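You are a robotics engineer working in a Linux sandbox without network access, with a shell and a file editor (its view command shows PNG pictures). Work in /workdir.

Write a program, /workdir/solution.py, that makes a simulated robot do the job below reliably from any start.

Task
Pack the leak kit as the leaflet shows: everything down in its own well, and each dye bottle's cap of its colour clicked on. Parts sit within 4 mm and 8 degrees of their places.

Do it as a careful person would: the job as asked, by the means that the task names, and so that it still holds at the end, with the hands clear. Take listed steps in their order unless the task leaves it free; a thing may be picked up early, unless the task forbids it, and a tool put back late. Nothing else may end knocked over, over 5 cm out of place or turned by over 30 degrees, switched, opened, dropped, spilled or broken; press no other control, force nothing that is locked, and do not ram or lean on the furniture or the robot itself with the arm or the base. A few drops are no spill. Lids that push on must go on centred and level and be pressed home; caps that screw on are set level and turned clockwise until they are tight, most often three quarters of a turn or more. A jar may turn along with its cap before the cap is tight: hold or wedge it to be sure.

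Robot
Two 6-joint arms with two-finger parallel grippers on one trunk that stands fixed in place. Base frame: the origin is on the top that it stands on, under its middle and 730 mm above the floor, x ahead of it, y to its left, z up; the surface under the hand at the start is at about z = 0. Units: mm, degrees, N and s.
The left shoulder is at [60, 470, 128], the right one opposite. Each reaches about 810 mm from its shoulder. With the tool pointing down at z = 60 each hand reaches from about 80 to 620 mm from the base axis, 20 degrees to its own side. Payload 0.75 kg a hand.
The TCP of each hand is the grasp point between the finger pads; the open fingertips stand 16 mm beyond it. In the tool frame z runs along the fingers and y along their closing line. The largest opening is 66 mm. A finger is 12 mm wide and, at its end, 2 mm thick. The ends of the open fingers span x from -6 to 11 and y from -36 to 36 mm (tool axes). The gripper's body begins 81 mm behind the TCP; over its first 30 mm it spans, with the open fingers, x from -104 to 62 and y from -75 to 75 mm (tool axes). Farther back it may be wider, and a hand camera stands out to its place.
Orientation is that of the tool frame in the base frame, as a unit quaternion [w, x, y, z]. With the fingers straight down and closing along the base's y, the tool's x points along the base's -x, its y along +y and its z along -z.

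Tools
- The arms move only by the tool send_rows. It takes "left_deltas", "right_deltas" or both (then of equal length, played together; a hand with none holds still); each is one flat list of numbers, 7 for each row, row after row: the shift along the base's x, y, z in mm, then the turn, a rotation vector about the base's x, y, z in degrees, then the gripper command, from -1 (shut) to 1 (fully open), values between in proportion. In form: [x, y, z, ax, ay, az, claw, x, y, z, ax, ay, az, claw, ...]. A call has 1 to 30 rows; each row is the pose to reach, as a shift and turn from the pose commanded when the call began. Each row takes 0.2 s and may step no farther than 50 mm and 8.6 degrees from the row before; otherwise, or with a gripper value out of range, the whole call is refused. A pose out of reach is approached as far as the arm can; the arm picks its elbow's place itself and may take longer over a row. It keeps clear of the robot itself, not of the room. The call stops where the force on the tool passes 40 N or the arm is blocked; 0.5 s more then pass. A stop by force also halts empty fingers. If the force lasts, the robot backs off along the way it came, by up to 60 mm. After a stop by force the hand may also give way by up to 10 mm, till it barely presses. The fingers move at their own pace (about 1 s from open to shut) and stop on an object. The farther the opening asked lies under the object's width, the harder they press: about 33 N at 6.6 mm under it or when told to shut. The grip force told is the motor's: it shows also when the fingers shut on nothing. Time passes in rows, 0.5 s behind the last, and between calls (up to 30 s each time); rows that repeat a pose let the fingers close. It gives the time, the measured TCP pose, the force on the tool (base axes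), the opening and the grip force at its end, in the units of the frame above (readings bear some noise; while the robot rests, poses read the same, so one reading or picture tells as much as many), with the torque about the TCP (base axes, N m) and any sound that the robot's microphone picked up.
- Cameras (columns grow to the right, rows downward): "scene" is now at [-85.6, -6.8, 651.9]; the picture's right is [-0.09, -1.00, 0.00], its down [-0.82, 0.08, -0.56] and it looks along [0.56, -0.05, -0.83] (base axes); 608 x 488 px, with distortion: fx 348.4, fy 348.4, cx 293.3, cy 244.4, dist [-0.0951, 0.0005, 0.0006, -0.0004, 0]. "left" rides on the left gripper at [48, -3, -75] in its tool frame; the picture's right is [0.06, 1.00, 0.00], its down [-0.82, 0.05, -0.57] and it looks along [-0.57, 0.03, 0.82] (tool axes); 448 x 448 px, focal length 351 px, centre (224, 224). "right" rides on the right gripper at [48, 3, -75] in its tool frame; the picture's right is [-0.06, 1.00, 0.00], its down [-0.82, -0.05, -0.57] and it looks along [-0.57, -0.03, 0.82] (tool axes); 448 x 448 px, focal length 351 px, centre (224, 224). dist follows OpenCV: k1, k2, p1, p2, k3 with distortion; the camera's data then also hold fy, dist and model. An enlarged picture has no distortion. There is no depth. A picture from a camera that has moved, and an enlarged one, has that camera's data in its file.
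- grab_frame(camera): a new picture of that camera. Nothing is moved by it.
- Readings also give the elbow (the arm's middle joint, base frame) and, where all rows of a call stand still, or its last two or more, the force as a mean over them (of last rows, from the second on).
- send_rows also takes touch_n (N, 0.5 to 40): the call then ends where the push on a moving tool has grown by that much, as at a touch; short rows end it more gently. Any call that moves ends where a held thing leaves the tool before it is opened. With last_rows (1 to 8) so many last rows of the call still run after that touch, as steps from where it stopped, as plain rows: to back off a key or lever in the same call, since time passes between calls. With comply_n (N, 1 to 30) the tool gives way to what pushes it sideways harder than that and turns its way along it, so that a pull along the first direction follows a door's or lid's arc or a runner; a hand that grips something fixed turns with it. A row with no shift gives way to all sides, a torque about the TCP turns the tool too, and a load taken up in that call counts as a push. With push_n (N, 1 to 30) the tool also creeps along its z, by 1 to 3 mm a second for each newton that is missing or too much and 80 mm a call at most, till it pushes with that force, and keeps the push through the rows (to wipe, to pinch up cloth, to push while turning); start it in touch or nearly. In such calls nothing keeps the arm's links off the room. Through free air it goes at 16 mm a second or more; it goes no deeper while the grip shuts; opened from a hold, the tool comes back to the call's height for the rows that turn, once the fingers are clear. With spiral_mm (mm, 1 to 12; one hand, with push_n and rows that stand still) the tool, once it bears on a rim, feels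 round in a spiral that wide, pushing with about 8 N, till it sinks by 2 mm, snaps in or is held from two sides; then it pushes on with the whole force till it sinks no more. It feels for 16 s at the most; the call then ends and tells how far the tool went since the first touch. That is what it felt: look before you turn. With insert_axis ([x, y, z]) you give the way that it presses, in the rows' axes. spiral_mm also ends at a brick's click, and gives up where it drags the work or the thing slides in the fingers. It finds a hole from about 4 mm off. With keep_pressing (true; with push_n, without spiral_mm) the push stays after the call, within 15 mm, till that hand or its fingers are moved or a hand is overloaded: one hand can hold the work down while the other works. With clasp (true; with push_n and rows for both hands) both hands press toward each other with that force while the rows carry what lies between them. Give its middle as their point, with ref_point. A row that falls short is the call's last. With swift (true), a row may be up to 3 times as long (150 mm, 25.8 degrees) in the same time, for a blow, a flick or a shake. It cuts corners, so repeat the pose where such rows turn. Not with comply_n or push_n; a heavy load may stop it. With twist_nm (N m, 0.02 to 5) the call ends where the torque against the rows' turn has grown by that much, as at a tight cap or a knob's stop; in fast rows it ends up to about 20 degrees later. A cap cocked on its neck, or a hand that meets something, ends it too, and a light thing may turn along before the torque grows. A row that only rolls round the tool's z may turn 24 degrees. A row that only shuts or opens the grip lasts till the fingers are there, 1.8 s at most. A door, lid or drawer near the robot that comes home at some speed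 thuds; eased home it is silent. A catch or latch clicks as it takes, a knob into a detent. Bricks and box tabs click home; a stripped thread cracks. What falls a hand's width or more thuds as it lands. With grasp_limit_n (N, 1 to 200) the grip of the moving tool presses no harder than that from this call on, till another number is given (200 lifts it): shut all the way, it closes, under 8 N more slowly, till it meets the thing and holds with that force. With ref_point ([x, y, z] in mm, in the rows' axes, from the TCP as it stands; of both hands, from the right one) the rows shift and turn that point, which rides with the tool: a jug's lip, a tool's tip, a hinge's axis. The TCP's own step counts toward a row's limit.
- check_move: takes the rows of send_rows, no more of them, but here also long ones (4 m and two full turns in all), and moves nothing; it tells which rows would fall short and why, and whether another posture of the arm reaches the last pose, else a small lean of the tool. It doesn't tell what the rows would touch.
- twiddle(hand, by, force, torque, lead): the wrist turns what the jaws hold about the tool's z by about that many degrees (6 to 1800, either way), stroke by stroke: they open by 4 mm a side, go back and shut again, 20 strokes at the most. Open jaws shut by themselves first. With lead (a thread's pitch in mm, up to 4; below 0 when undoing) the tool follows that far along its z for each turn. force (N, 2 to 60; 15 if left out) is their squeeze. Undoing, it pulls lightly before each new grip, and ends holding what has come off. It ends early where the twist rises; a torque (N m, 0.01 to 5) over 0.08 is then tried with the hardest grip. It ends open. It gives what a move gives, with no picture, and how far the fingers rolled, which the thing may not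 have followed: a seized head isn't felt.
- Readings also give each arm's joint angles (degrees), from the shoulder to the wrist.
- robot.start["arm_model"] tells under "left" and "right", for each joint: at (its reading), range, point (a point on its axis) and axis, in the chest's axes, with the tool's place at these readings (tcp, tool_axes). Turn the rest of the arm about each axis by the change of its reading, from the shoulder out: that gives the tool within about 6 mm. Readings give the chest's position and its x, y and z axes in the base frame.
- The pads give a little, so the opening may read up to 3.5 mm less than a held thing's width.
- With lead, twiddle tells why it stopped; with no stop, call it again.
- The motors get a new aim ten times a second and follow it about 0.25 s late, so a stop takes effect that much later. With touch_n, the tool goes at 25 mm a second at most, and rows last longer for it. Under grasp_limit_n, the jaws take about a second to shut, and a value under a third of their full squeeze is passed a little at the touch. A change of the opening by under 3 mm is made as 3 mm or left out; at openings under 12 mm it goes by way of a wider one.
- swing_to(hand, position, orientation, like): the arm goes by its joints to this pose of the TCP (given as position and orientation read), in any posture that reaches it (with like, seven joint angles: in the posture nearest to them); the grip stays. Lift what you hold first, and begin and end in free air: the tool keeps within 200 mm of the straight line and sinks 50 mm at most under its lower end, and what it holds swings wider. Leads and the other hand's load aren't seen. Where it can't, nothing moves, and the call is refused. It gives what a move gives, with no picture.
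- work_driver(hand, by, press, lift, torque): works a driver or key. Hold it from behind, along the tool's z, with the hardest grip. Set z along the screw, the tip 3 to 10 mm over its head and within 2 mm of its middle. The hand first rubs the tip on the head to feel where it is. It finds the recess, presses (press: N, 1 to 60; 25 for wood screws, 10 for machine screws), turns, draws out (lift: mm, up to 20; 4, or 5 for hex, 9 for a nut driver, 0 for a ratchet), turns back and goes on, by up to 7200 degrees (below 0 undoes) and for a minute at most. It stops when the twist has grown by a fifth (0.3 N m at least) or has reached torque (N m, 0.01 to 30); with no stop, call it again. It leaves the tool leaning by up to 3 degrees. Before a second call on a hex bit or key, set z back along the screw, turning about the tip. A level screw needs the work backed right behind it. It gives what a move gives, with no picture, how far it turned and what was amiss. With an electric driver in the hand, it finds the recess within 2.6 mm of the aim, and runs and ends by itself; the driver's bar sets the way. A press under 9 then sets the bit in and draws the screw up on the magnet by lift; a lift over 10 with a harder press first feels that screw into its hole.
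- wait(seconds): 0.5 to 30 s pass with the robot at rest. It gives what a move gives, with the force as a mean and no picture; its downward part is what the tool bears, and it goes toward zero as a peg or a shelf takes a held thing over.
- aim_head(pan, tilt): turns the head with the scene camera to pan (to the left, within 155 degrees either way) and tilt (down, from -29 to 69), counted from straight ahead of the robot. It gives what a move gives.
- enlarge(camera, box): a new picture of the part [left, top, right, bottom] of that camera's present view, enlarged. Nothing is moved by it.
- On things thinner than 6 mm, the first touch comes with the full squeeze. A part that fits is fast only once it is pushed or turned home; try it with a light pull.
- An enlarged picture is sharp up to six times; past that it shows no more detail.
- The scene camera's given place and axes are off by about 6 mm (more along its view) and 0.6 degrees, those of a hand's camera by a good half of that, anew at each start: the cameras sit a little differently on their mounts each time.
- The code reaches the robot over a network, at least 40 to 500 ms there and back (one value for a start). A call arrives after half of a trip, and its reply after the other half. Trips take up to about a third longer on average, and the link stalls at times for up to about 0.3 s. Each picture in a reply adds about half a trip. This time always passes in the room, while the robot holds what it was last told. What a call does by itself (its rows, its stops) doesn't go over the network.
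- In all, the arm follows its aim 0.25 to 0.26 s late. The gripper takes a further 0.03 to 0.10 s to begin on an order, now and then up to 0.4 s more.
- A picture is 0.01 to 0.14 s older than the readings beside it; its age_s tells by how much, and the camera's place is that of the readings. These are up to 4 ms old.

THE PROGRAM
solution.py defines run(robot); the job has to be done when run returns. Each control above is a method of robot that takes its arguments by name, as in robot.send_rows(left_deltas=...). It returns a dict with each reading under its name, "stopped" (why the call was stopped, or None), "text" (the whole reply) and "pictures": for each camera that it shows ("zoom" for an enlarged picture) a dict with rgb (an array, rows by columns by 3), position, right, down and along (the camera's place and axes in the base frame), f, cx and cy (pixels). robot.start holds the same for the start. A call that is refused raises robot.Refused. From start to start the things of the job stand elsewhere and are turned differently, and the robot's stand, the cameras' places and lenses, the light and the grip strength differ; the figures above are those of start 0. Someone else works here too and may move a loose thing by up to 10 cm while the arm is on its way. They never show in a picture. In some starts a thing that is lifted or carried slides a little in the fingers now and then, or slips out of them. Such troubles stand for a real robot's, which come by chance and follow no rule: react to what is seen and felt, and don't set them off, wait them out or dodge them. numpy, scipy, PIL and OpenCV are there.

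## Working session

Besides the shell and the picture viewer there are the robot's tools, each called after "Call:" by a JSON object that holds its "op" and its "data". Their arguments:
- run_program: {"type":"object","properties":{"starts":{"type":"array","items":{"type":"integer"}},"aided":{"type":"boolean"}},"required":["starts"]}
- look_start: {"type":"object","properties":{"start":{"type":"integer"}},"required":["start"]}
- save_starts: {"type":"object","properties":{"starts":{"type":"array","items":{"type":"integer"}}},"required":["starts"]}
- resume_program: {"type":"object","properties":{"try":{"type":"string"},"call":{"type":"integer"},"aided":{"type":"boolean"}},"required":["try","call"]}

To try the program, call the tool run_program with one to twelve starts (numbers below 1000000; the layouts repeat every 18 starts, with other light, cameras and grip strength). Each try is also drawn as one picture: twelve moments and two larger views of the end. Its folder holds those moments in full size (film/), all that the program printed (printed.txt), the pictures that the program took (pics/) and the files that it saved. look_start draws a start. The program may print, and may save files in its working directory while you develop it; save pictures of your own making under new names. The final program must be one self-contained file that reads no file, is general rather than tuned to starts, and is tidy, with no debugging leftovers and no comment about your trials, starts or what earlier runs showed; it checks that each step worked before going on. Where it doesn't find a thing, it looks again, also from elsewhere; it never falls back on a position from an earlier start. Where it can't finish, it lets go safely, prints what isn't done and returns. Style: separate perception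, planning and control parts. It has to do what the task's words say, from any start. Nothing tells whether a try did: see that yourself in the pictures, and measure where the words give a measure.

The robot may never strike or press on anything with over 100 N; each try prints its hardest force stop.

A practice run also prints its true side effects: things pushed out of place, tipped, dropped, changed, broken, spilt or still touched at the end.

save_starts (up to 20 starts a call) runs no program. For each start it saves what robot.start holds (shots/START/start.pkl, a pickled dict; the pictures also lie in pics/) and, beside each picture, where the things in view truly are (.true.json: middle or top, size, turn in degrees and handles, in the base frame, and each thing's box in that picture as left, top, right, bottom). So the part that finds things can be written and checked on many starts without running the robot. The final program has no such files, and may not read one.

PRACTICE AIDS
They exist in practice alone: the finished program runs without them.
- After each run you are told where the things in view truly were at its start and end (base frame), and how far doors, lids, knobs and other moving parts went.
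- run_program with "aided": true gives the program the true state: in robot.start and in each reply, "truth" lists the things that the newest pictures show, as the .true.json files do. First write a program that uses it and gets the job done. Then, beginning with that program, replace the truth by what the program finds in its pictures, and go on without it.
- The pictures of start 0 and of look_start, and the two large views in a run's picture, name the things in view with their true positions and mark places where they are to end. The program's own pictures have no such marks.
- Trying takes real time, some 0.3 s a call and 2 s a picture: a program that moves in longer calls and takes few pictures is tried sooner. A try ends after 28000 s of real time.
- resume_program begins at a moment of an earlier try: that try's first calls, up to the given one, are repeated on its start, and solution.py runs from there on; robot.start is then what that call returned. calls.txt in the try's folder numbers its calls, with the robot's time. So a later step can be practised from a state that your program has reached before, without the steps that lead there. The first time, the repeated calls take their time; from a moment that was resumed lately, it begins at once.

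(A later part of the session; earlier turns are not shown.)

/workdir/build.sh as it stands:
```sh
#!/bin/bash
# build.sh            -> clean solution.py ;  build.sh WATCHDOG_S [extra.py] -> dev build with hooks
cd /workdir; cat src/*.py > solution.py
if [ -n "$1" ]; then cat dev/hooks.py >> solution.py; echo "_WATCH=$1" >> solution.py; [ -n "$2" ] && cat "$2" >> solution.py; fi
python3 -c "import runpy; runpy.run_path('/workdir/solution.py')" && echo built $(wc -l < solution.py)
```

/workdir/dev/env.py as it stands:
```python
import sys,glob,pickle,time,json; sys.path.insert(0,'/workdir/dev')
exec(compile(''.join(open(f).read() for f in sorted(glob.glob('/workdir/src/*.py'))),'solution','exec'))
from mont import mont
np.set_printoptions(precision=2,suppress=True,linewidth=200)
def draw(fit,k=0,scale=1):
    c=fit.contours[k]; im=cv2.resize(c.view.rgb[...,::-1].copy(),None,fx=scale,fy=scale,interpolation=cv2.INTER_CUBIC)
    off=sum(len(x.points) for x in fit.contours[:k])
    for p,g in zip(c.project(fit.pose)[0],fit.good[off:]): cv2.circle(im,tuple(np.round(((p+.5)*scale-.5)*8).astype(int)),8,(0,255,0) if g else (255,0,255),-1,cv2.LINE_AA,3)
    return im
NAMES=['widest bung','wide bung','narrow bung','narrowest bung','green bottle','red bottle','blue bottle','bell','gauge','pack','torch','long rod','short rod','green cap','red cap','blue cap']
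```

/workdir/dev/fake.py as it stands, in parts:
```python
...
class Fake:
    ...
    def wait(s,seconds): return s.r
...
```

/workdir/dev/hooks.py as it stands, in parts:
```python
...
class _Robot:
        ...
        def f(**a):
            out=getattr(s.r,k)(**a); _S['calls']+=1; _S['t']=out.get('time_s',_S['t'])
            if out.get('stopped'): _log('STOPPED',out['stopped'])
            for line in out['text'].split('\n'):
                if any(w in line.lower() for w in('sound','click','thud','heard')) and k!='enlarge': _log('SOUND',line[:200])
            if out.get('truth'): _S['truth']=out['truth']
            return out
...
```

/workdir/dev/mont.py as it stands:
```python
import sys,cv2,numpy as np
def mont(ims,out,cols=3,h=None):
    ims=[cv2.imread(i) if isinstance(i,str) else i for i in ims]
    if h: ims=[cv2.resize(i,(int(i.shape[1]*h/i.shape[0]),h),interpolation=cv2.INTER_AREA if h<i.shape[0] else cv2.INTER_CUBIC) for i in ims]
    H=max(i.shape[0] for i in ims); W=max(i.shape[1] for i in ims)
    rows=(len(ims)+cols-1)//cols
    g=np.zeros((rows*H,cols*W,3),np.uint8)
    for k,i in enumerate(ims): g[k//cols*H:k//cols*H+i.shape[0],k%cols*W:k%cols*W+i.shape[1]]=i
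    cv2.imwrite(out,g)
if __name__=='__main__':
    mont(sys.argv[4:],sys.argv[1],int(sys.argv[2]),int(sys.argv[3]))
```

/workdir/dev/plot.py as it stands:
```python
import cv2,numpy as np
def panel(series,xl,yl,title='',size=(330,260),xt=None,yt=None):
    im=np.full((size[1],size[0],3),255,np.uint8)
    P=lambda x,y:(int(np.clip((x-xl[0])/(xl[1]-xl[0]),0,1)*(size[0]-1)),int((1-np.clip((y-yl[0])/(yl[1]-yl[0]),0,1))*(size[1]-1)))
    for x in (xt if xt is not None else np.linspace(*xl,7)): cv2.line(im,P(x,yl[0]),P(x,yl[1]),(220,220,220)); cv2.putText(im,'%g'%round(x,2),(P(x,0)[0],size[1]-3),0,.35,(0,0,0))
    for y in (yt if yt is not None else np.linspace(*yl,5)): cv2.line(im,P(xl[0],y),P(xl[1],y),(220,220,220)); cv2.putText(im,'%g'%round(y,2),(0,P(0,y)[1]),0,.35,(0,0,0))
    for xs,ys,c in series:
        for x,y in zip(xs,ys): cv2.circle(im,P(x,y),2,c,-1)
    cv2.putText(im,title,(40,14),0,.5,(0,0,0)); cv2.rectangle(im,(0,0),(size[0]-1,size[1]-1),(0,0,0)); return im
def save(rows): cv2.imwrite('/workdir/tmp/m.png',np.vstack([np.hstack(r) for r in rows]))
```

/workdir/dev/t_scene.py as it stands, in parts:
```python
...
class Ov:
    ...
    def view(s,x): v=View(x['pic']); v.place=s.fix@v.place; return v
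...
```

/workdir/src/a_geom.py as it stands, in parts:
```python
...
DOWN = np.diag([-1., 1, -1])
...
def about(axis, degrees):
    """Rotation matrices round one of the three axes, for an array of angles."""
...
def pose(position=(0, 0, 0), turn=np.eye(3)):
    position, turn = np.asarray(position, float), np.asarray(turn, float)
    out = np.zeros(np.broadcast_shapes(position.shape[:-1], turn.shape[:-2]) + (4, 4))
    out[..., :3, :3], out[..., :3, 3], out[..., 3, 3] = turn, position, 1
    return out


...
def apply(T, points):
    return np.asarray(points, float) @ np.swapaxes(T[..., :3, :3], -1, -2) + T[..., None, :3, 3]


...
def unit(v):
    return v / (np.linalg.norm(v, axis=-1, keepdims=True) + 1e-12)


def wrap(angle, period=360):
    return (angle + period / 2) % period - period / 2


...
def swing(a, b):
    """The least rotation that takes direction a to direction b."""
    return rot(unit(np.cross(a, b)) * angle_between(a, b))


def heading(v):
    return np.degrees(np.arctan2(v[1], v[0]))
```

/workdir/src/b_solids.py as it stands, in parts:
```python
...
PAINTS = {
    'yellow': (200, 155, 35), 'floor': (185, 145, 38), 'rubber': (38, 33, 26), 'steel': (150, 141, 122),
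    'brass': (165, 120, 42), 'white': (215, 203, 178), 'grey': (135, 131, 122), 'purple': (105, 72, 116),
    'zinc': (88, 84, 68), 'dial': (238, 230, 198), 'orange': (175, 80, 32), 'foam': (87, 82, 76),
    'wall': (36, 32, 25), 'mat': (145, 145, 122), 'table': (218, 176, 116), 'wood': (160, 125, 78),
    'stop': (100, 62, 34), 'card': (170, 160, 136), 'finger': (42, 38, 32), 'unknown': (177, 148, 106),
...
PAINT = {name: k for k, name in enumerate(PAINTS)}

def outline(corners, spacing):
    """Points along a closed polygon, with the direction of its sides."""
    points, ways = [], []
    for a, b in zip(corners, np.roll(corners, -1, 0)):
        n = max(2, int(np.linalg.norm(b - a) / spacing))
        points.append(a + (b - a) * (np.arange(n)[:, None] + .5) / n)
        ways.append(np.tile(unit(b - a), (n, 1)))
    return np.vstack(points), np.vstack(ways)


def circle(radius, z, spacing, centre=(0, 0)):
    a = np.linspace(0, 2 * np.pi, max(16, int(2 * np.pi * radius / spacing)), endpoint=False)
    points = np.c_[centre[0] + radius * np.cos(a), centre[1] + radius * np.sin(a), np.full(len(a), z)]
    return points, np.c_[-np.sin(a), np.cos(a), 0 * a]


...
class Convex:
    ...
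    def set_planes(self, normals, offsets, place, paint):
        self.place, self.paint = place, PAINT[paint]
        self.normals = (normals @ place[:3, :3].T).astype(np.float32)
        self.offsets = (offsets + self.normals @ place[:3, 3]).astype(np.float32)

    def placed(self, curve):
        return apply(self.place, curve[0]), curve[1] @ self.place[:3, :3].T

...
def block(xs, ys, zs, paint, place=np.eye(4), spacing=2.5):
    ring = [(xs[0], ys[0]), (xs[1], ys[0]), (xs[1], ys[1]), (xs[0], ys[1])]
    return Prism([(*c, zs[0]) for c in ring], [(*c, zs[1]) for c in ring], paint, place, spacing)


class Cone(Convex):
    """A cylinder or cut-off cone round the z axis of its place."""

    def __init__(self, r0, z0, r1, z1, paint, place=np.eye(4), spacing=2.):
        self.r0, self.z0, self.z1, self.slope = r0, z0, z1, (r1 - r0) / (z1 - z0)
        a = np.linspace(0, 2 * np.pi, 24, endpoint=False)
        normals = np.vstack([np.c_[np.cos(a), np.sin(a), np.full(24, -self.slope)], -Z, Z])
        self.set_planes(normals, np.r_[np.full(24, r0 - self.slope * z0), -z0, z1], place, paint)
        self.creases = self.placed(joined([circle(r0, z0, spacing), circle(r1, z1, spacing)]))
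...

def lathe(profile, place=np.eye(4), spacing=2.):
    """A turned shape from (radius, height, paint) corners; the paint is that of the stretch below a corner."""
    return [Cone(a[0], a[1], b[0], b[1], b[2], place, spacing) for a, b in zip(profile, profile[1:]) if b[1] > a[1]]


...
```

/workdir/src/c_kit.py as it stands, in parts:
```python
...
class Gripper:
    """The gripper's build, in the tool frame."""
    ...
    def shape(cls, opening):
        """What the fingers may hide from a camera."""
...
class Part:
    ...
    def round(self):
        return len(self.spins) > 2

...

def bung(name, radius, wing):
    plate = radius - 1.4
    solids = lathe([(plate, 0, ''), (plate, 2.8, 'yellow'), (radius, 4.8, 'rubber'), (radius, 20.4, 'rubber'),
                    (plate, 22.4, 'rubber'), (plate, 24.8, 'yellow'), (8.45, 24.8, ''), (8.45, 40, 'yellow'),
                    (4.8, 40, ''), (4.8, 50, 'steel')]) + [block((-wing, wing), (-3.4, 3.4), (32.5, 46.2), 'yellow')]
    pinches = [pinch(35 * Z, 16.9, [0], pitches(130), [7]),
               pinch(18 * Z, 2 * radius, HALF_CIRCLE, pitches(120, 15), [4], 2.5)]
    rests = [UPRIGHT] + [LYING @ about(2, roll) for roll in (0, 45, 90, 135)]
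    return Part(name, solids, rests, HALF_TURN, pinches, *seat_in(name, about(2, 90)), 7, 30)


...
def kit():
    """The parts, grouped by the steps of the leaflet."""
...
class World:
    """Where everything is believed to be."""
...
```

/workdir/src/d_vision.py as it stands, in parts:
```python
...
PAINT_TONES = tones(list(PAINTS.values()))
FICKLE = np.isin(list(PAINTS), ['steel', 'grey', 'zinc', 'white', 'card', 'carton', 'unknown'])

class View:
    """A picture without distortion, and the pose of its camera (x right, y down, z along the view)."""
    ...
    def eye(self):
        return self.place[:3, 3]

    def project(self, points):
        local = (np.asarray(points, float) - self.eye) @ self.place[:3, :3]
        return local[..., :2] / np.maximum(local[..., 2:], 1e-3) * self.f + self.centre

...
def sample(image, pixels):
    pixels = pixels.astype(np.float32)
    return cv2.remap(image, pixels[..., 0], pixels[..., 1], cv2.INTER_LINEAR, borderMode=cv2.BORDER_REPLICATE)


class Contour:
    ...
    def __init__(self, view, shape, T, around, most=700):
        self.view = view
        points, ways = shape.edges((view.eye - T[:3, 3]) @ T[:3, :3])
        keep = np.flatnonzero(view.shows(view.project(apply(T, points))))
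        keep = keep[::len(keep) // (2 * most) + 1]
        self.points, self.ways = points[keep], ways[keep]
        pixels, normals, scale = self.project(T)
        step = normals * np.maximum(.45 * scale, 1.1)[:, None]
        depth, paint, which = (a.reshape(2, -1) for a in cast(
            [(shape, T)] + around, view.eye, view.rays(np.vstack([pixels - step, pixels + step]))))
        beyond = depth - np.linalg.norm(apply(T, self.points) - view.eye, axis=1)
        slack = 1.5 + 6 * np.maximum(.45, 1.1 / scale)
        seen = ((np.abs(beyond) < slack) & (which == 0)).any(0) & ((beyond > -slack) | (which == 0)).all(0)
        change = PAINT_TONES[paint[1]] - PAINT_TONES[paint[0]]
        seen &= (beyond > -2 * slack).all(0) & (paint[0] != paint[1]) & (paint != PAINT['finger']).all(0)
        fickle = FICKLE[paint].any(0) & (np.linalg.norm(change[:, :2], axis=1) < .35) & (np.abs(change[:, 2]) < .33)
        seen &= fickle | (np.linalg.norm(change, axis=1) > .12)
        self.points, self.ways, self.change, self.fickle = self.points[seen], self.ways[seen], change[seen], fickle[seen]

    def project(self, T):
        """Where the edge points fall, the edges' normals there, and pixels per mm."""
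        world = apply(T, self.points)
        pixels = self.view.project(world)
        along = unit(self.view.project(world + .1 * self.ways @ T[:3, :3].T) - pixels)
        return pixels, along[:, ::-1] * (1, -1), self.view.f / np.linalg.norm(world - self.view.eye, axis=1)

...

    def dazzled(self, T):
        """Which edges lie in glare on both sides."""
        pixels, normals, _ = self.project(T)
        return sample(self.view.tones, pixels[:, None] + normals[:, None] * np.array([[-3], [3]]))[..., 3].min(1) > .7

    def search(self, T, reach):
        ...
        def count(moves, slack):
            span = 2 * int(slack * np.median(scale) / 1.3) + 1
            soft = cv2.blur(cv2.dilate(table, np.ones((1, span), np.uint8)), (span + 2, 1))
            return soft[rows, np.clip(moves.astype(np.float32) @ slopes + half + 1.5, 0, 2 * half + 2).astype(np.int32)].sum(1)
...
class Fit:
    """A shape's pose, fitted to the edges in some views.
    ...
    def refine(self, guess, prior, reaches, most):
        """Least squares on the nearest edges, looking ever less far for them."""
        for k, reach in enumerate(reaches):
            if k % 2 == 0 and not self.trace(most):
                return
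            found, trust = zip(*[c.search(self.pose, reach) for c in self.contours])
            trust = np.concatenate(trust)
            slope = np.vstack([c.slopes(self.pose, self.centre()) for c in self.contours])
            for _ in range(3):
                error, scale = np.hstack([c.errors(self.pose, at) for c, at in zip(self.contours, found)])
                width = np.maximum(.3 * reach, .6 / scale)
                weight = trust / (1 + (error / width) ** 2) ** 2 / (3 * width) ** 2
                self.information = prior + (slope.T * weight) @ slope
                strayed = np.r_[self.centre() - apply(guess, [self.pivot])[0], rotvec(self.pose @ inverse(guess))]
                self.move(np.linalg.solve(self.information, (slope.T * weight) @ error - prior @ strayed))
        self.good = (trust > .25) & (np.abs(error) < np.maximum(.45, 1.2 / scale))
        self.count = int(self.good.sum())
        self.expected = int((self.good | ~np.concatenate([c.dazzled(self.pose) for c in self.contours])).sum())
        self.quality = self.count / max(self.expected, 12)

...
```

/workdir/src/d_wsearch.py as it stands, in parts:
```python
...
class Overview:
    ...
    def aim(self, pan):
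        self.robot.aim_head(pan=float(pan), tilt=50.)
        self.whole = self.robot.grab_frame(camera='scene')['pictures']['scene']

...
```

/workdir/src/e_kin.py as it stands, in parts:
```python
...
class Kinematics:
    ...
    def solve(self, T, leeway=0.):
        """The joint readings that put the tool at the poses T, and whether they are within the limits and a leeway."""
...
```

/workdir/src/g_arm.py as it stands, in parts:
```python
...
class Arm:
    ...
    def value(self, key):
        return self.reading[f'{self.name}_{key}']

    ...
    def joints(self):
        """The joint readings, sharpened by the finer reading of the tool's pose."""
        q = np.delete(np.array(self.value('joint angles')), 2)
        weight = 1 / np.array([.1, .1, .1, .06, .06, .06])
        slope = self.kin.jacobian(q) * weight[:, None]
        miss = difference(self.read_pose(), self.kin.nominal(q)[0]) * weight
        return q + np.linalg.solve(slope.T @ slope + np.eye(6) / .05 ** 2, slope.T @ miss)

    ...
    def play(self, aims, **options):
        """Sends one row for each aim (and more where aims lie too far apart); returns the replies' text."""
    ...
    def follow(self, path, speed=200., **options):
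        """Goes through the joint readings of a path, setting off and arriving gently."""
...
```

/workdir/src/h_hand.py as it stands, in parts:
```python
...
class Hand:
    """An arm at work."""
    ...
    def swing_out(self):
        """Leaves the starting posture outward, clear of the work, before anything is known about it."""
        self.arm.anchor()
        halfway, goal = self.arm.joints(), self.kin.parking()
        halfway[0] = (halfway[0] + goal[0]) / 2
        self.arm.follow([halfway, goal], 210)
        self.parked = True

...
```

View /workdir/tmp/m.png

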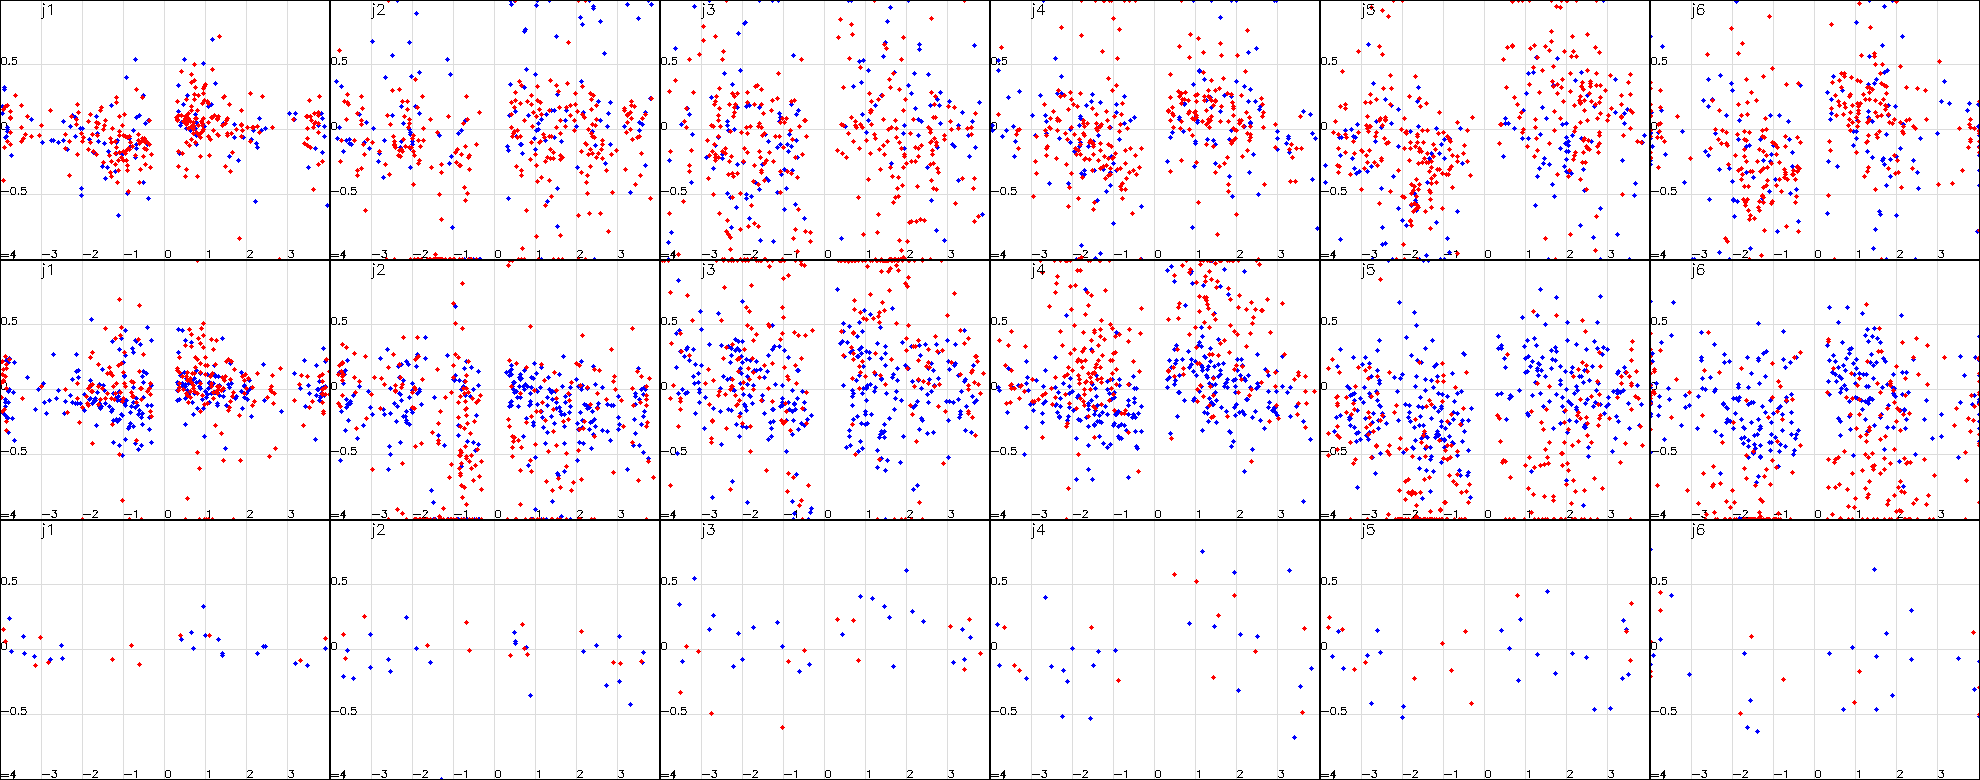

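```bash
cd /workdir; cat > dev/x2.py <<'E'
def _main(robot):
    W=World(); H=Hand(robot,'right',W); H.swing_out(); arm=H.arm; out=[]
    def rec(tag): out.append(dict(tag=tag,a=arm.aim.copy(),q=arm.joints(),f=np.r_[arm.value('contact_force'),arm.value('torque')],t=arm.reading['time_s']))
    q=arm.kin.solve(pose([600,-330,200],about(2,20)@about(1,-15)@DOWN))[0]
    arm.follow([q-[0,3,0,0,0,0]+0,q]); rec('a')
    arm.follow([q+1.],30); rec('a')
    step=np.array([.06,.12,.08,.08,.08,.08])
    for k in range(14): arm.play([arm.aim+step]); rec('a')
    for k in range(3): arm.play([arm.aim]); rec('a')
    for k in range(32): arm.play([arm.aim-step]); rec('a')
    arm.reading=robot.wait(seconds=5.); rec('a')
    for k in range(30): arm.play([arm.aim+step]); rec('a')
    rnd=np.random.default_rng(1)
    for k in range(16): arm.play([arm.aim+step*5]); rec('b')
    for k in range(16): arm.play([arm.aim-step*5]); rec('b')
    for k in range(10): arm.play(np.linspace(arm.aim,arm.aim+step*10,7)[1:]); rec('c')
    for k in range(10): arm.play(np.linspace(arm.aim,arm.aim-step*10,7)[1:]); rec('c')
    pickle.dump(out,open('probe.pkl','wb')); print(arm.reading['text'][:900])
E
./build.sh 600 dev/x2.py
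```

```text
built 1943
```

Call:
{"op": "run_program", "data": {"starts": [2,20], "aided": true}}

```text
start 2: the program ran to its end; ended at 136 s after 136 calls; force stops 0; side effects: none; picture: runs/014_start2/film.png
truly, at the start (base frame, mm): widest drain bung middle [485.0, 325.0, 37.0], turned 102.0 degrees; wide drain bung middle [283.0, -290.0, 25.0], turned -14.0 degrees; narrow drain bung middle [336.0, 200.0, 37.0], turned 14.0 degrees; narrowest drain bung middle [659.0, -294.0, 37.0], turned -111.0 degrees; dye bottle middle [455.0, 210.0, 48.0], turned 90.0 degrees; dye bottle middle [361.0, -255.0, 48.0], turned -46.0 degrees; dye bottle middle [329.0, 286.0, 48.0], turned 14.0 degrees; sniffer bell middle [611.0, -405.0, 38.0], turned 115.0 degrees; pressure gauge middle [467.0, -320.0, 25.0], turned 0.0 degrees; smoke pellet pack middle [591.0, 247.0, 30.0], turned 19.0 degrees; purple torch middle [605.0, -160.0, 31.0], turned 90.0 degrees; long listening rod middle [605.0, -5.0, 26.0], turned 90.0 degrees; short listening rod middle [605.0, 150.0, 26.0], turned 90.0 degrees; bottle cap middle [611.0, -302.0, 22.0], turned 107.0 degrees; bottle cap middle [522.0, 215.0, 22.0], turned -144.0 degrees; bottle cap middle [506.0, -266.0, 22.0], turned -109.0 degrees
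truly, at the end (base frame, mm): widest drain bung middle [485.0, 325.0, 37.0], turned 102.0 degrees; wide drain bung middle [283.0, -290.0, 25.0], turned -14.0 degrees; narrow drain bung middle [336.0, 200.0, 37.0], turned 14.0 degrees; narrowest drain bung middle [659.0, -294.0, 37.0], turned -111.0 degrees; dye bottle middle [455.0, 210.0, 48.0], turned 90.0 degrees; dye bottle middle [361.0, -255.0, 48.0], turned -46.0 degrees; dye bottle middle [329.0, 286.0, 48.0], turned 14.0 degrees; sniffer bell middle [611.0, -405.0, 38.0], turned 115.0 degrees; pressure gauge middle [467.0, -320.0, 25.0], turned 0.0 degrees; smoke pellet pack middle [591.0, 247.0, 30.0], turned 19.0 degrees; purple torch middle [605.0, -160.0, 31.0], turned 90.0 degrees; long listening rod middle [605.0, -5.0, 26.0], turned 90.0 degrees; short listening rod middle [605.0, 150.0, 26.0], turned 90.0 degrees; bottle cap middle [611.0, -302.0, 22.0], turned 107.0 degrees; bottle cap middle [522.0, 215.0, 22.0], turned -144.0 degrees; bottle cap middle [506.0, -266.0, 22.0], turned -109.0 degrees
time_s: 135.7
left_position: [318.7, 154.5, 231.1]
left_orientation: [-0.003, 0.001, 1.0, 0.003]
left_contact_force: [-0.7, -0.2, -0.1]
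left_torque: [0.0, 0.02, 0.02]
left_gripper_width: 66.0
left_grip_force: 0.1
left_joint angles: [50.6, 9.9, 0.0, 76.7, 0.1, 93.9, 50.5]
left_elbow: [130.0, 384.9, 412.9]
right_position: [579.5, -307.5, 137.3]
right_orientation: [0.037, -0.168, 0.984, 0.036]
right_contact_force: [3.1, 0.8, -0.1]
right_torque: [0.02, 0.08, 0.01]
right_gripper_width: 66.0
right_grip_force: 0.1
right_joint angles: [16.0, 36.9, 0.0, 52.4, 3.7, 86.0, -3.4]
right_elbow: [278.9, -407.0, 331.9]
right joints allow a turn about the tool's z of: [170.0, -170.0]
chest position: [-0.1, -0.1, 128.2]
chest axes: [[1.0, 0.0, 0.0], [0.0, 1.0, 0.0], [0.0, 0.0, 1.0]]
head pan, tilt: [-8.3, 54.2]

start 20: the program ran to its end; ended at 139 s after 136 calls; force stops 0; side effects: none; picture: runs/014_start20/film.png
truly, at the start (base frame, mm): widest drain bung middle [485.0, 325.0, 37.0], turned 102.0 degrees; wide drain bung middle [283.0, -290.0, 25.0], turned -14.0 degrees; narrow drain bung middle [336.0, 200.0, 37.0], turned 14.0 degrees; narrowest drain bung middle [659.0, -294.0, 37.0], turned -111.0 degrees; dye bottle middle [455.0, 210.0, 48.0], turned 90.0 degrees; dye bottle middle [361.0, -255.0, 48.0], turned -46.0 degrees; dye bottle middle [329.0, 286.0, 48.0], turned 14.0 degrees; sniffer bell middle [611.0, -405.0, 38.0], turned 115.0 degrees; pressure gauge middle [467.0, -320.0, 25.0], turned 0.0 degrees; smoke pellet pack middle [591.0, 247.0, 30.0], turned 19.0 degrees; purple torch middle [605.0, -160.0, 31.0], turned 90.0 degrees; long listening rod middle [605.0, -5.0, 26.0], turned 90.0 degrees; short listening rod middle [605.0, 150.0, 26.0], turned 90.0 degrees; bottle cap middle [611.0, -302.0, 22.0], turned 107.0 degrees; bottle cap middle [522.0, 215.0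, 22.0], turned -144.0 degrees; bottle cap middle [506.0, -266.0, 22.0], turned -109.0 degrees
truly, at the end (base frame, mm): widest drain bung middle [485.0, 325.0, 37.0], turned 102.0 degrees; wide drain bung middle [283.0, -290.0, 25.0], turned -14.0 degrees; narrow drain bung middle [336.0, 200.0, 37.0], turned 14.0 degrees; narrowest drain bung middle [659.0, -294.0, 37.0], turned -111.0 degrees; dye bottle middle [455.0, 210.0, 48.0], turned 90.0 degrees; dye bottle middle [361.0, -255.0, 48.0], turned -46.0 degrees; dye bottle middle [329.0, 286.0, 48.0], turned 14.0 degrees; sniffer bell middle [611.0, -405.0, 38.0], turned 115.0 degrees; pressure gauge middle [467.0, -320.0, 25.0], turned 0.0 degrees; smoke pellet pack middle [591.0, 247.0, 30.0], turned 19.0 degrees; purple torch middle [605.0, -160.0, 31.0], turned 90.0 degrees; long listening rod middle [605.0, -5.0, 26.0], turned 90.0 degrees; short listening rod middle [605.0, 150.0, 26.0], turned 90.0 degrees; bottle cap middle [611.0, -302.0, 22.0], turned 107.0 degrees; bottle cap middle [522.0, 215.0, 22.0], turned -144.0 degrees; bottle cap middle [597.0, -248.0, 22.0], turned -55.0 degrees
time_s: 139.1
left_position: [295.3, 195.4, 280.9]
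left_orientation: [-0.004, 0.001, 1.0, 0.003]
left_contact_force: [-0.1, 0.4, 0.8]
left_torque: [0.01, 0.04, -0.02]
left_gripper_width: 66.1
left_grip_force: 0.0
left_joint angles: [49.3, 1.7, 0.0, 77.8, 0.2, 101.1, 49.2]
left_elbow: [104.8, 418.2, 426.1]
right_position: [580.1, -306.6, 135.9]
right_orientation: [0.037, -0.167, 0.985, 0.038]
right_contact_force: [-0.5, 0.5, -2.0]
right_torque: [0.02, -0.05, -0.03]
right_gripper_width: 66.1
right_grip_force: 0.0
right_joint angles: [16.0, 37.2, 0.0, 52.1, 3.9, 86.0, -3.4]
right_elbow: [280.0, -406.9, 331.2]
right joints allow a turn about the tool's z of: [170.0, -170.0]
chest position: [0.2, -0.0, 128.1]
chest axes: [[1.0, 0.0, 0.0], [0.0, 1.0, 0.0], [0.0, 0.0, 1.0]]
head pan, tilt: [5.2, 58.8]
```

```bash
cd /workdir/dev; cat > fr2.py <<'E'
from env import *
from plot import *
rows=[]
for run in('014_start2','014_start20'):
    D=pickle.load(open(f'/workdir/runs/{run}/probe.pkl','rb'))
    for tags in('a','bc'):
        d=[x for x in D if x['tag'] in tags]; a=np.array([x['a'] for x in d]); q=np.array([x['q'] for x in d]); e=q-a
        up=np.r_[True,np.diff(a[:,0])>=0]; c=np.array([x['tag']=='c' for x in d])
        R=[]
        for j in range(6):
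            x=a[:,j]-a[:,j].min(); m=round((e[:,j].max()+e[:,j].min())/2,1); h=1.6 if j==1 else .8
            R.append(panel([(x[k],e[k,j],col) for k,col in((up&~c,(255,0,0)),(~up&~c,(0,0,255)),(up&c,(200,200,0)),(~up&c,(0,150,255)))],(0,x.max()),(m-h,m+h),f'j{j+1}',size=(330,230)))
        rows.append(R)
save(rows)
E
python3 fr2.py
```

```text
(no output)
```

View /workdir/tmp/m.png

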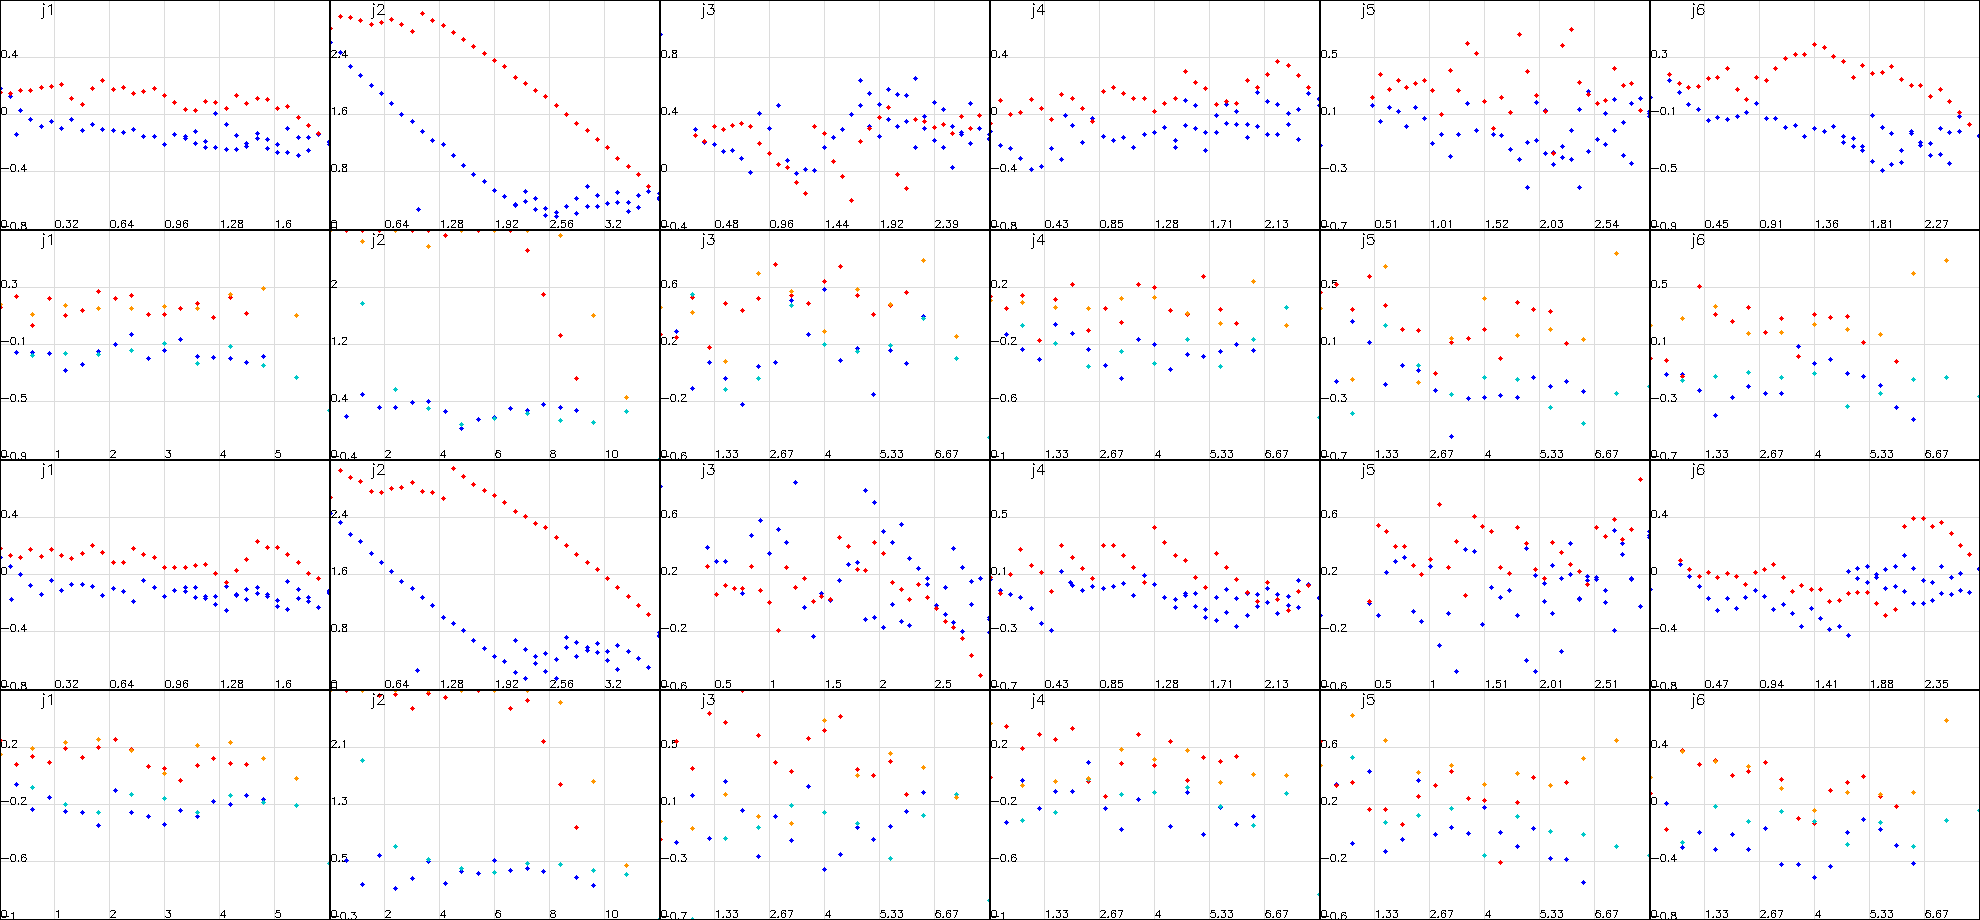

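```bash
cd /workdir; cat > dev/refit.py <<'E'
from env import *
W=World(); SH={p.name:p.shape for p in W.parts}; SH['case']=W.case_shape; SH['leaflet']=W.leaflet_shape; SH.update(enumerate(W.fixtures)); PART={p.name:p for p in W.parts}
def load(run,n):
    d=pickle.load(open(glob.glob(f'/workdir/runs/{run}*/f{n:04d}.pkl')[0],'rb'))
    d['view']=View(dict(rgb=cv2.imdecode(d['png'],1),f=d['f'],cx=d['centre'][0]+.5,cy=d['centre'][1]+.5),d['place'])
    d['bodies']=[(Gripper.shape(k) if isinstance(k,float) else SH[k],T) for k,T in d['around'] if k is not None]
    d['tool']=next((T for k,T in d['around'] if isinstance(k,float)),None); d['opening']=next((k for k,T in d['around'] if isinstance(k,float)),None)
    return d
def every(run): return sorted(int(f[-8:-4]) for f in glob.glob(f'/workdir/runs/{run}*/f*.pkl'))
def crop(view,im,centre,mm,size=400,scale=1):
    c=view.project(centre)*scale; h=mm*view.f/np.linalg.norm(centre-view.eye)*scale; s=size/2/h
    return cv2.warpAffine(im,np.array([[s,0,size/2-s*c[0]],[0,s,size/2-s*c[1]]]),(size,size),flags=cv2.INTER_CUBIC)
def tile(ims,cols=4):
    ims=list(ims)+[ims[0]*0]*(-len(ims)%cols); cv2.imwrite('/workdir/tmp/m.png',np.vstack([np.hstack(ims[k:k+cols]) for k in range(0,len(ims),cols)]))
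def truth_of(d):
    p=PART[d['shape']]; c=apply(d['pose'],[p.shape.middle])[0]
    return min([t for t in d['truth'] if t['name'].split()[-1]==p.name.split()[-1]],key=lambda t:np.linalg.norm(t['centre']-c))
E
cd dev; cat > v.py <<'E'
from refit import *
ims=[]
for n in (1,2,3,33,77,78,103,106):
    d=load('013_start10',n); v=d['view']; t=truth_of(d); print(n,d['shape'],round(heading(d['pose'][:3,0]),1),t['yaw'],t['size'])
    ims.append(crop(v,v.rgb[...,::-1].copy(),apply(d['pose'],[[0,0,30]])[0],34))
tile(ims)
E
python3 v.py
```

```text
1 widest bung 163.2 -18.0 [52.0, 52.0, 50.0]
2 wide bung 93.3 90.0 [42.0, 42.0, 50.0]
3 narrowest bung -8.7 171.0 [31.0, 27.0, 50.0]
33 widest bung 160.1 -18.0 [52.0, 52.0, 50.0]
77 wide bung 91.6 90.0 [42.0, 42.0, 50.0]
78 wide bung 91.1 90.0 [42.0, 42.0, 50.0]
103 narrow bung 39.4 40.0 [38.0, 34.0, 50.0]
106 narrowest bung -7.1 171.0 [31.0, 27.0, 50.0]
```

View /workdir/tmp/m.png

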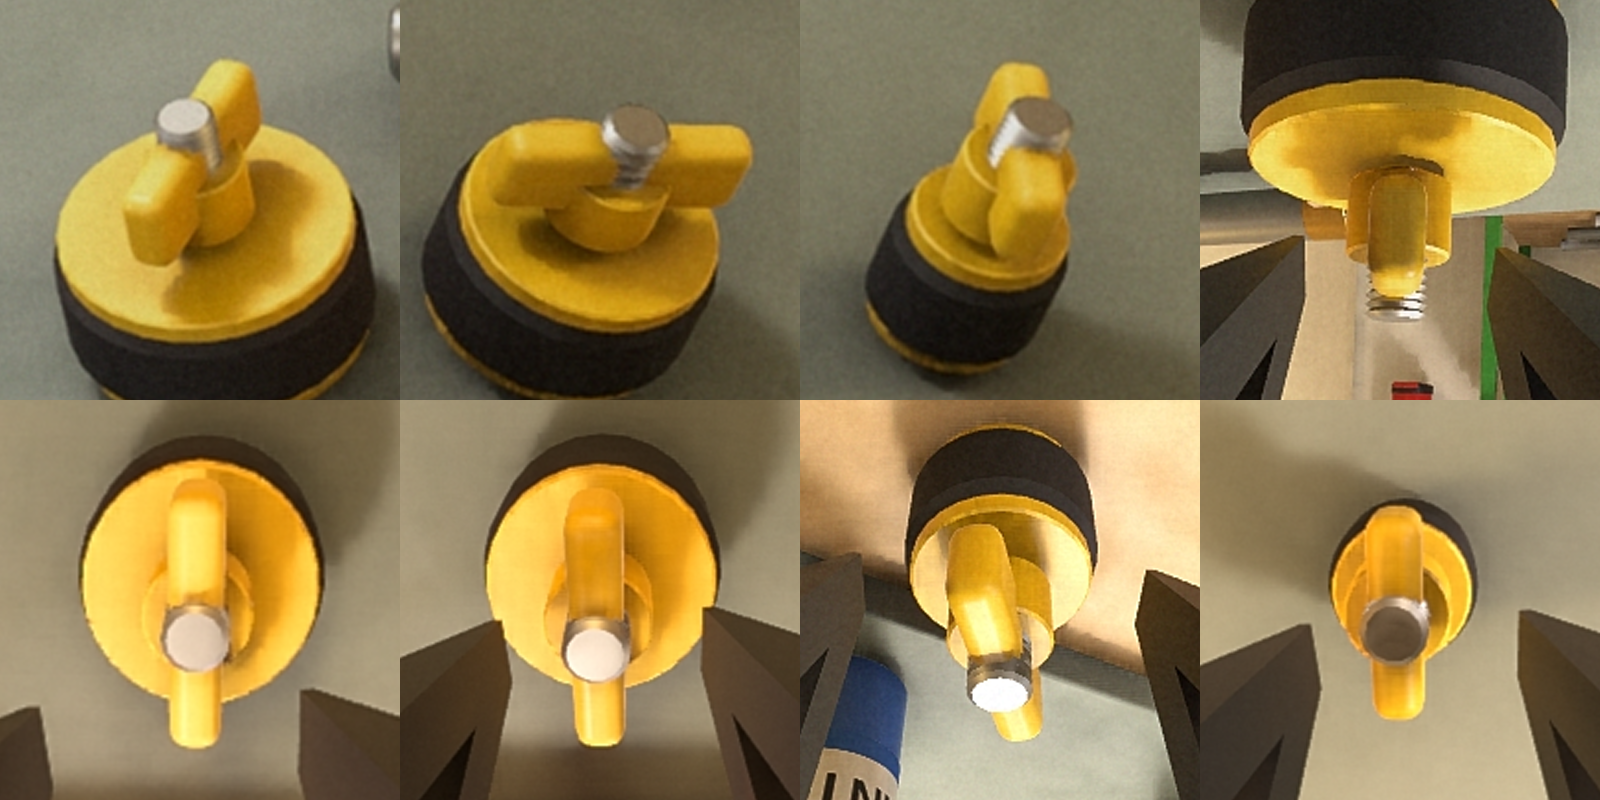

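```bash
cd /workdir; python3 - <<'E'
import re
def sub(f,a,b):
    s=open(f).read(); assert s.count(a)==1,(f,a,s.count(a)); open(f,'w').write(s.replace(a,b))
sub('src/b_solids.py','''class Cone(Convex):''','''class Pebble(Convex):
    """A block with rounded edges, round the origin of its place."""

    def __init__(self, half, radius, paint, place):
        self.core, self.radius = np.array(half) - radius, radius
        normals = unit(np.delete(np.array(np.meshgrid(*[(-1., 0, 1)] * 3)).reshape(3, -1).T, 13, 0))
        self.set_planes(normals, np.abs(normals) @ self.core + radius, place, paint)
        self.creases = block(*np.outer(half, (-1, 1)), paint, place).creases

    def edges(self, eye):
        """The line where the surface turns away from the eye."""
        normals = circle(1, 0, 1)[0] @ swing(Z, (eye - self.place[:3, 3]) @ self.place[:3, :3]).T
        points, ways = outline(np.sign(normals) * self.core + self.radius * normals, 1.5, 1)
        return self.placed((points, ways))


class Cone(Convex):''')
sub('src/b_solids.py','''def outline(corners, spacing):''','''def outline(corners, spacing, least=2):''')
sub('src/b_solids.py','''n = max(2, int(np.linalg.norm(b - a) / spacing))''','''n = max(least, int(np.linalg.norm(b - a) / spacing))''')
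sub('src/b_solids.py','''def lathe(profile''','''class Squashed:
    """A solid that is pressed out of shape by an affine map."""

    def __init__(self, solid, warp):
        self.solid, self.warp, self.back = solid, warp, np.linalg.inv(warp)
        self.creases = self.warped(solid.creases)

    def warped(self, curve):
        return apply(self.warp, curve[0]), curve[1] @ self.warp[:3, :3].T

    def edges(self, eye):
        return self.warped(self.solid.edges(apply(self.back, [eye])[0]))

    def hit(self, origin, rays):
        return self.solid.hit(apply(self.back, [origin])[0], rays @ self.back[:3, :3].T)


def lathe(profile''')
sub('src/c_kit.py','''(4.8, 40, ''), (4.8, 50, 'steel')]) + [block((-wing, wing), (-3.4, 3.4), (32.5, 46.2), 'yellow')]''','''(4.8, 40, ''), (4.8, 50, 'steel')]) + [Pebble((wing, WING[0], WING[1]), WING[2], 'yellow', pose(WING[3] * Z))]''')
sub('src/c_kit.py','''def bung(name''','''WING = [4, 7.2, 2.5, 39.4]


def bung(name''')
s=open('src/c_kit.py').read().replace('18.4)','19)').replace('14.7)','15.5)'); open('src/c_kit.py','w').write(s)
sub('src/d_vision.py','''FICKLE = np.isin(list(PAINTS), ['steel', 'grey', 'zinc', 'white', 'card', 'carton', 'unknown'])''','''PALE, SHINY = (np.isin(list(PAINTS), names) for names in (['white', 'card', 'carton', 'unknown'], ['steel', 'grey', 'zinc']))''')
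sub('src/d_vision.py','''        seen &= (beyond > -2 * slack).all(0) & (paint[0] != paint[1]) & (paint != PAINT['finger']).all(0)
        fickle = FICKLE[paint].any(0) & (np.linalg.norm(change[:, :2], axis=1) < .35) & (np.abs(change[:, 2]) < .33)
        seen &= fickle | (np.linalg.norm(change, axis=1) > .12)
        self.points, self.ways, self.change, self.fickle = self.points[seen], self.ways[seen], change[seen], fickle[seen]
''','''        seen &= (beyond > -2 * slack).all(0) & (paint != PAINT['finger']).all(0)
        faint = (paint == PAINT['yellow']).all(0) & (np.ptp(np.minimum(beyond, 99), axis=0) > 6)
        alike = (np.linalg.norm(change[:, :2], axis=1) < .35) & (paint[0] != paint[1])
        fickle = faint | alike & (SHINY[paint].any(0) | PALE[paint].any(0) & (np.abs(change[:, 2]) < .33))
        seen &= fickle | (np.linalg.norm(change, axis=1) > .12)
        self.points, self.ways, self.change = self.points[seen], self.ways[seen], change[seen]
        self.fickle, self.faint = fickle[seen], faint[seen]
''')
sub('src/d_vision.py','''    def dazzled(self, T):
        """Which edges lie in glare on both sides."""
        pixels, normals, _ = self.project(T)
        return sample(self.view.tones, pixels[:, None] + normals[:, None] * np.array([[-3], [3]]))[..., 3].min(1) > .7
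''','''    def excused(self, T):
        """Which edges may well not show: the faint ones, and those with glare on both sides."""
        pixels, normals, _ = self.project(T)
        glare = sample(self.view.tones, pixels[:, None] + normals[:, None] * np.array([[-3], [3]]))[..., 3]
        return self.faint | (glare.min(1) > .7)
''')
sub('src/d_vision.py','c.dazzled(self.pose)','c.excused(self.pose)')
E
cd dev; cat > v.py <<'E'
from refit import *
import refit
D=[(r,n,load(r,n)) for r in('013_start10','013_start7') for n in every(r)]
B=[(r,n,d) for r,n,d in D if 'bung' in str(d['shape']) and d['tag']!='held' and d['opening'] is not None and d['args'][2]<=7]
print(len(B))
def test(w):
    WING[:]=w; parts={p.name:p for p in kit()[0]}; out=[]
    for r,n,d in B:
        t=truth_of(d)
        if t['tilt']>3: continue
        f=Fit([d['view']],parts[d['shape']].shape,d['pose'],d['bodies'],[4,4,2,2,2,8],4)
        out.append((f.quality,f.merit,wrap(heading(f.pose[:3,0])-t['yaw'],180),wrap(heading(d['pose'][:3,0])-t['yaw'],180)))
    o=np.array(out); o=o[o[:,0]>.5]; print(w,len(o),o[:,:2].mean(0),np.percentile(np.abs(o[:,2]),[50,80,95]),'old',np.percentile(np.abs(o[:,3]),[50,80,95]))
for w in ([4,7.2,2.5,39.4],[3.5,7.2,2.5,39.4],[4.5,7.2,2.5,39.4],[4,7.2,3.3,39.4],[4,7.2,1.7,39.4],[4,7.7,2.5,39.9],[4,6.7,2.5,38.9],[4,7.7,2.5,38.9]): test(w)
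E
python3 v.py
```

```text
Still running in the background as job /tmp/bash_jobs.1000/23e6fe5d4171 (pid 4184).
```

```bash
cat /tmp/bash_jobs.1000/23e6fe5d4171/stdout; free -m; top -bn1 | head -12; ls /workdir/runs/013_start7/f*.pkl | wc -l
```

```text
               total        used        free      shared  buff/cache   available
Mem:            3984        3895          87          13          31          87
Swap:              0           0           0
top - 00:18:05 up 14:42,  0 users,  load average: 4.33, 4.01, 2.77
Tasks: 79 total, 1 running, 77 sleep, 0 d-sleep, 0 stopped, 1 zombie
%Cpu(s):  0.1 us, 90.6 sy,  0.0 ni,  0.4 id,  6.8 wa,  0.0 hi,  1.0 si,  1.1 st 
MiB Mem :   3984.7 total,   3847.5 free,    237.8 used,     46.7 buff/cache     
MiB Swap:      0.0 total,      0.0 free,      0.0 used.   3746.9 avail Mem 

  PID USER      PR  NI    VIRT    RES    SHR S  %CPU  %MEM     TIME+ COMMAND
    1 root      10 -10   65376  13432  10044 S   0.5   0.3   2:02.41 process_a+
  443 root      20   0   20740  12896   3424 S   0.0   0.3   5:37.76 python3.13
    2 root      20   0       0      0      0 S   0.0   0.0   0:00.00 kthreadd
    3 root      20   0       0      0      0 S   0.0   0.0   0:00.00 pool_work+
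    4 root       0 -20       0      0      0 I   0.0   0.0   0:00.00 kworker/R+
387
```

```bash
cd /workdir/dev; cat >> refit.py <<'E'
def index(*runs):
    out=[]
    for r in runs:
        for n in every(r):
            d=pickle.load(open(glob.glob(f'/workdir/runs/{r}*/f{n:04d}.pkl')[0],'rb'))
            out.append((r,n,d['shape'],d['tag'],any(isinstance(k,float) for k,T in d['around']),d['args'][2]))
    return out
E
cat > v.py <<'E'
from refit import *
B=[load(r,n) for r,n,s,tag,hand,reach in index('013_start10','013_start7') if 'bung' in str(s) and tag!='held' and hand and reach<=7][::2]
print(len(B),flush=True)
def test(w):
    WING[:]=w; parts={p.name:p for p in kit()[0]}; out=[]
    for d in B:
        t=truth_of(d)
        if t['tilt']>3: continue
        f=Fit([d['view']],parts[d['shape']].shape,d['pose'],d['bodies'],[4,4,2,2,2,8],4)
        out.append((f.quality,f.merit,wrap(heading(f.pose[:3,0])-t['yaw'],180),wrap(heading(d['pose'][:3,0])-t['yaw'],180)))
    o=np.array(out); o=o[o[:,0]>.5]; print(w,len(o),o[:,:2].mean(0),np.percentile(np.abs(o[:,2]),[50,80,95]),'old',np.percentile(np.abs(o[:,3]),[50,80,95]),flush=True)
for w in ([4,7.2,2.5,39.4],[3.5,7.2,2.5,39.4],[4.5,7.2,2.5,39.4],[4,7.2,3.3,39.4],[4,7.2,1.7,39.4],[4,7.7,2.5,39.9],[4,6.7,2.5,38.9],[4,7.7,2.5,38.9]): test(w)
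E
timeout 300 python3 v.py
```

```text
37
[4, 7.2, 2.5, 39.4] 26 [  0.78 133.73] [ 0.93 22.89 34.73] old [ 2.28 21.73 34.87]
[3.5, 7.2, 2.5, 39.4] 25 [  0.78 133.04] [ 1.99  7.32 34.85] old [ 2.18 13.13 35.39]
[4.5, 7.2, 2.5, 39.4] 26 [  0.77 128.12] [ 2.2 22.3 34.4] old [ 2.28 21.73 34.87]
[4, 7.2, 3.3, 39.4] 26 [  0.77 127.27] [ 1.85 22.38 33.64] old [ 2.28 21.73 34.87]
[4, 7.2, 1.7, 39.4] 26 [  0.77 129.65] [ 1.08 21.18 33.25] old [ 2.28 21.73 34.87]
[4, 7.7, 2.5, 39.9] 25 [  0.79 138.68] [ 0.94  6.63 36.31] old [ 2.18 13.13 35.39]
[4, 6.7, 2.5, 38.9] 26 [  0.78 130.15] [ 1.06 20.49 34.56] old [ 2.28 21.73 34.87]
[4, 7.7, 2.5, 38.9] 26 [  0.79 135.31] [ 0.96 23.81 35.78] old [ 2.28 21.73 34.87]
```

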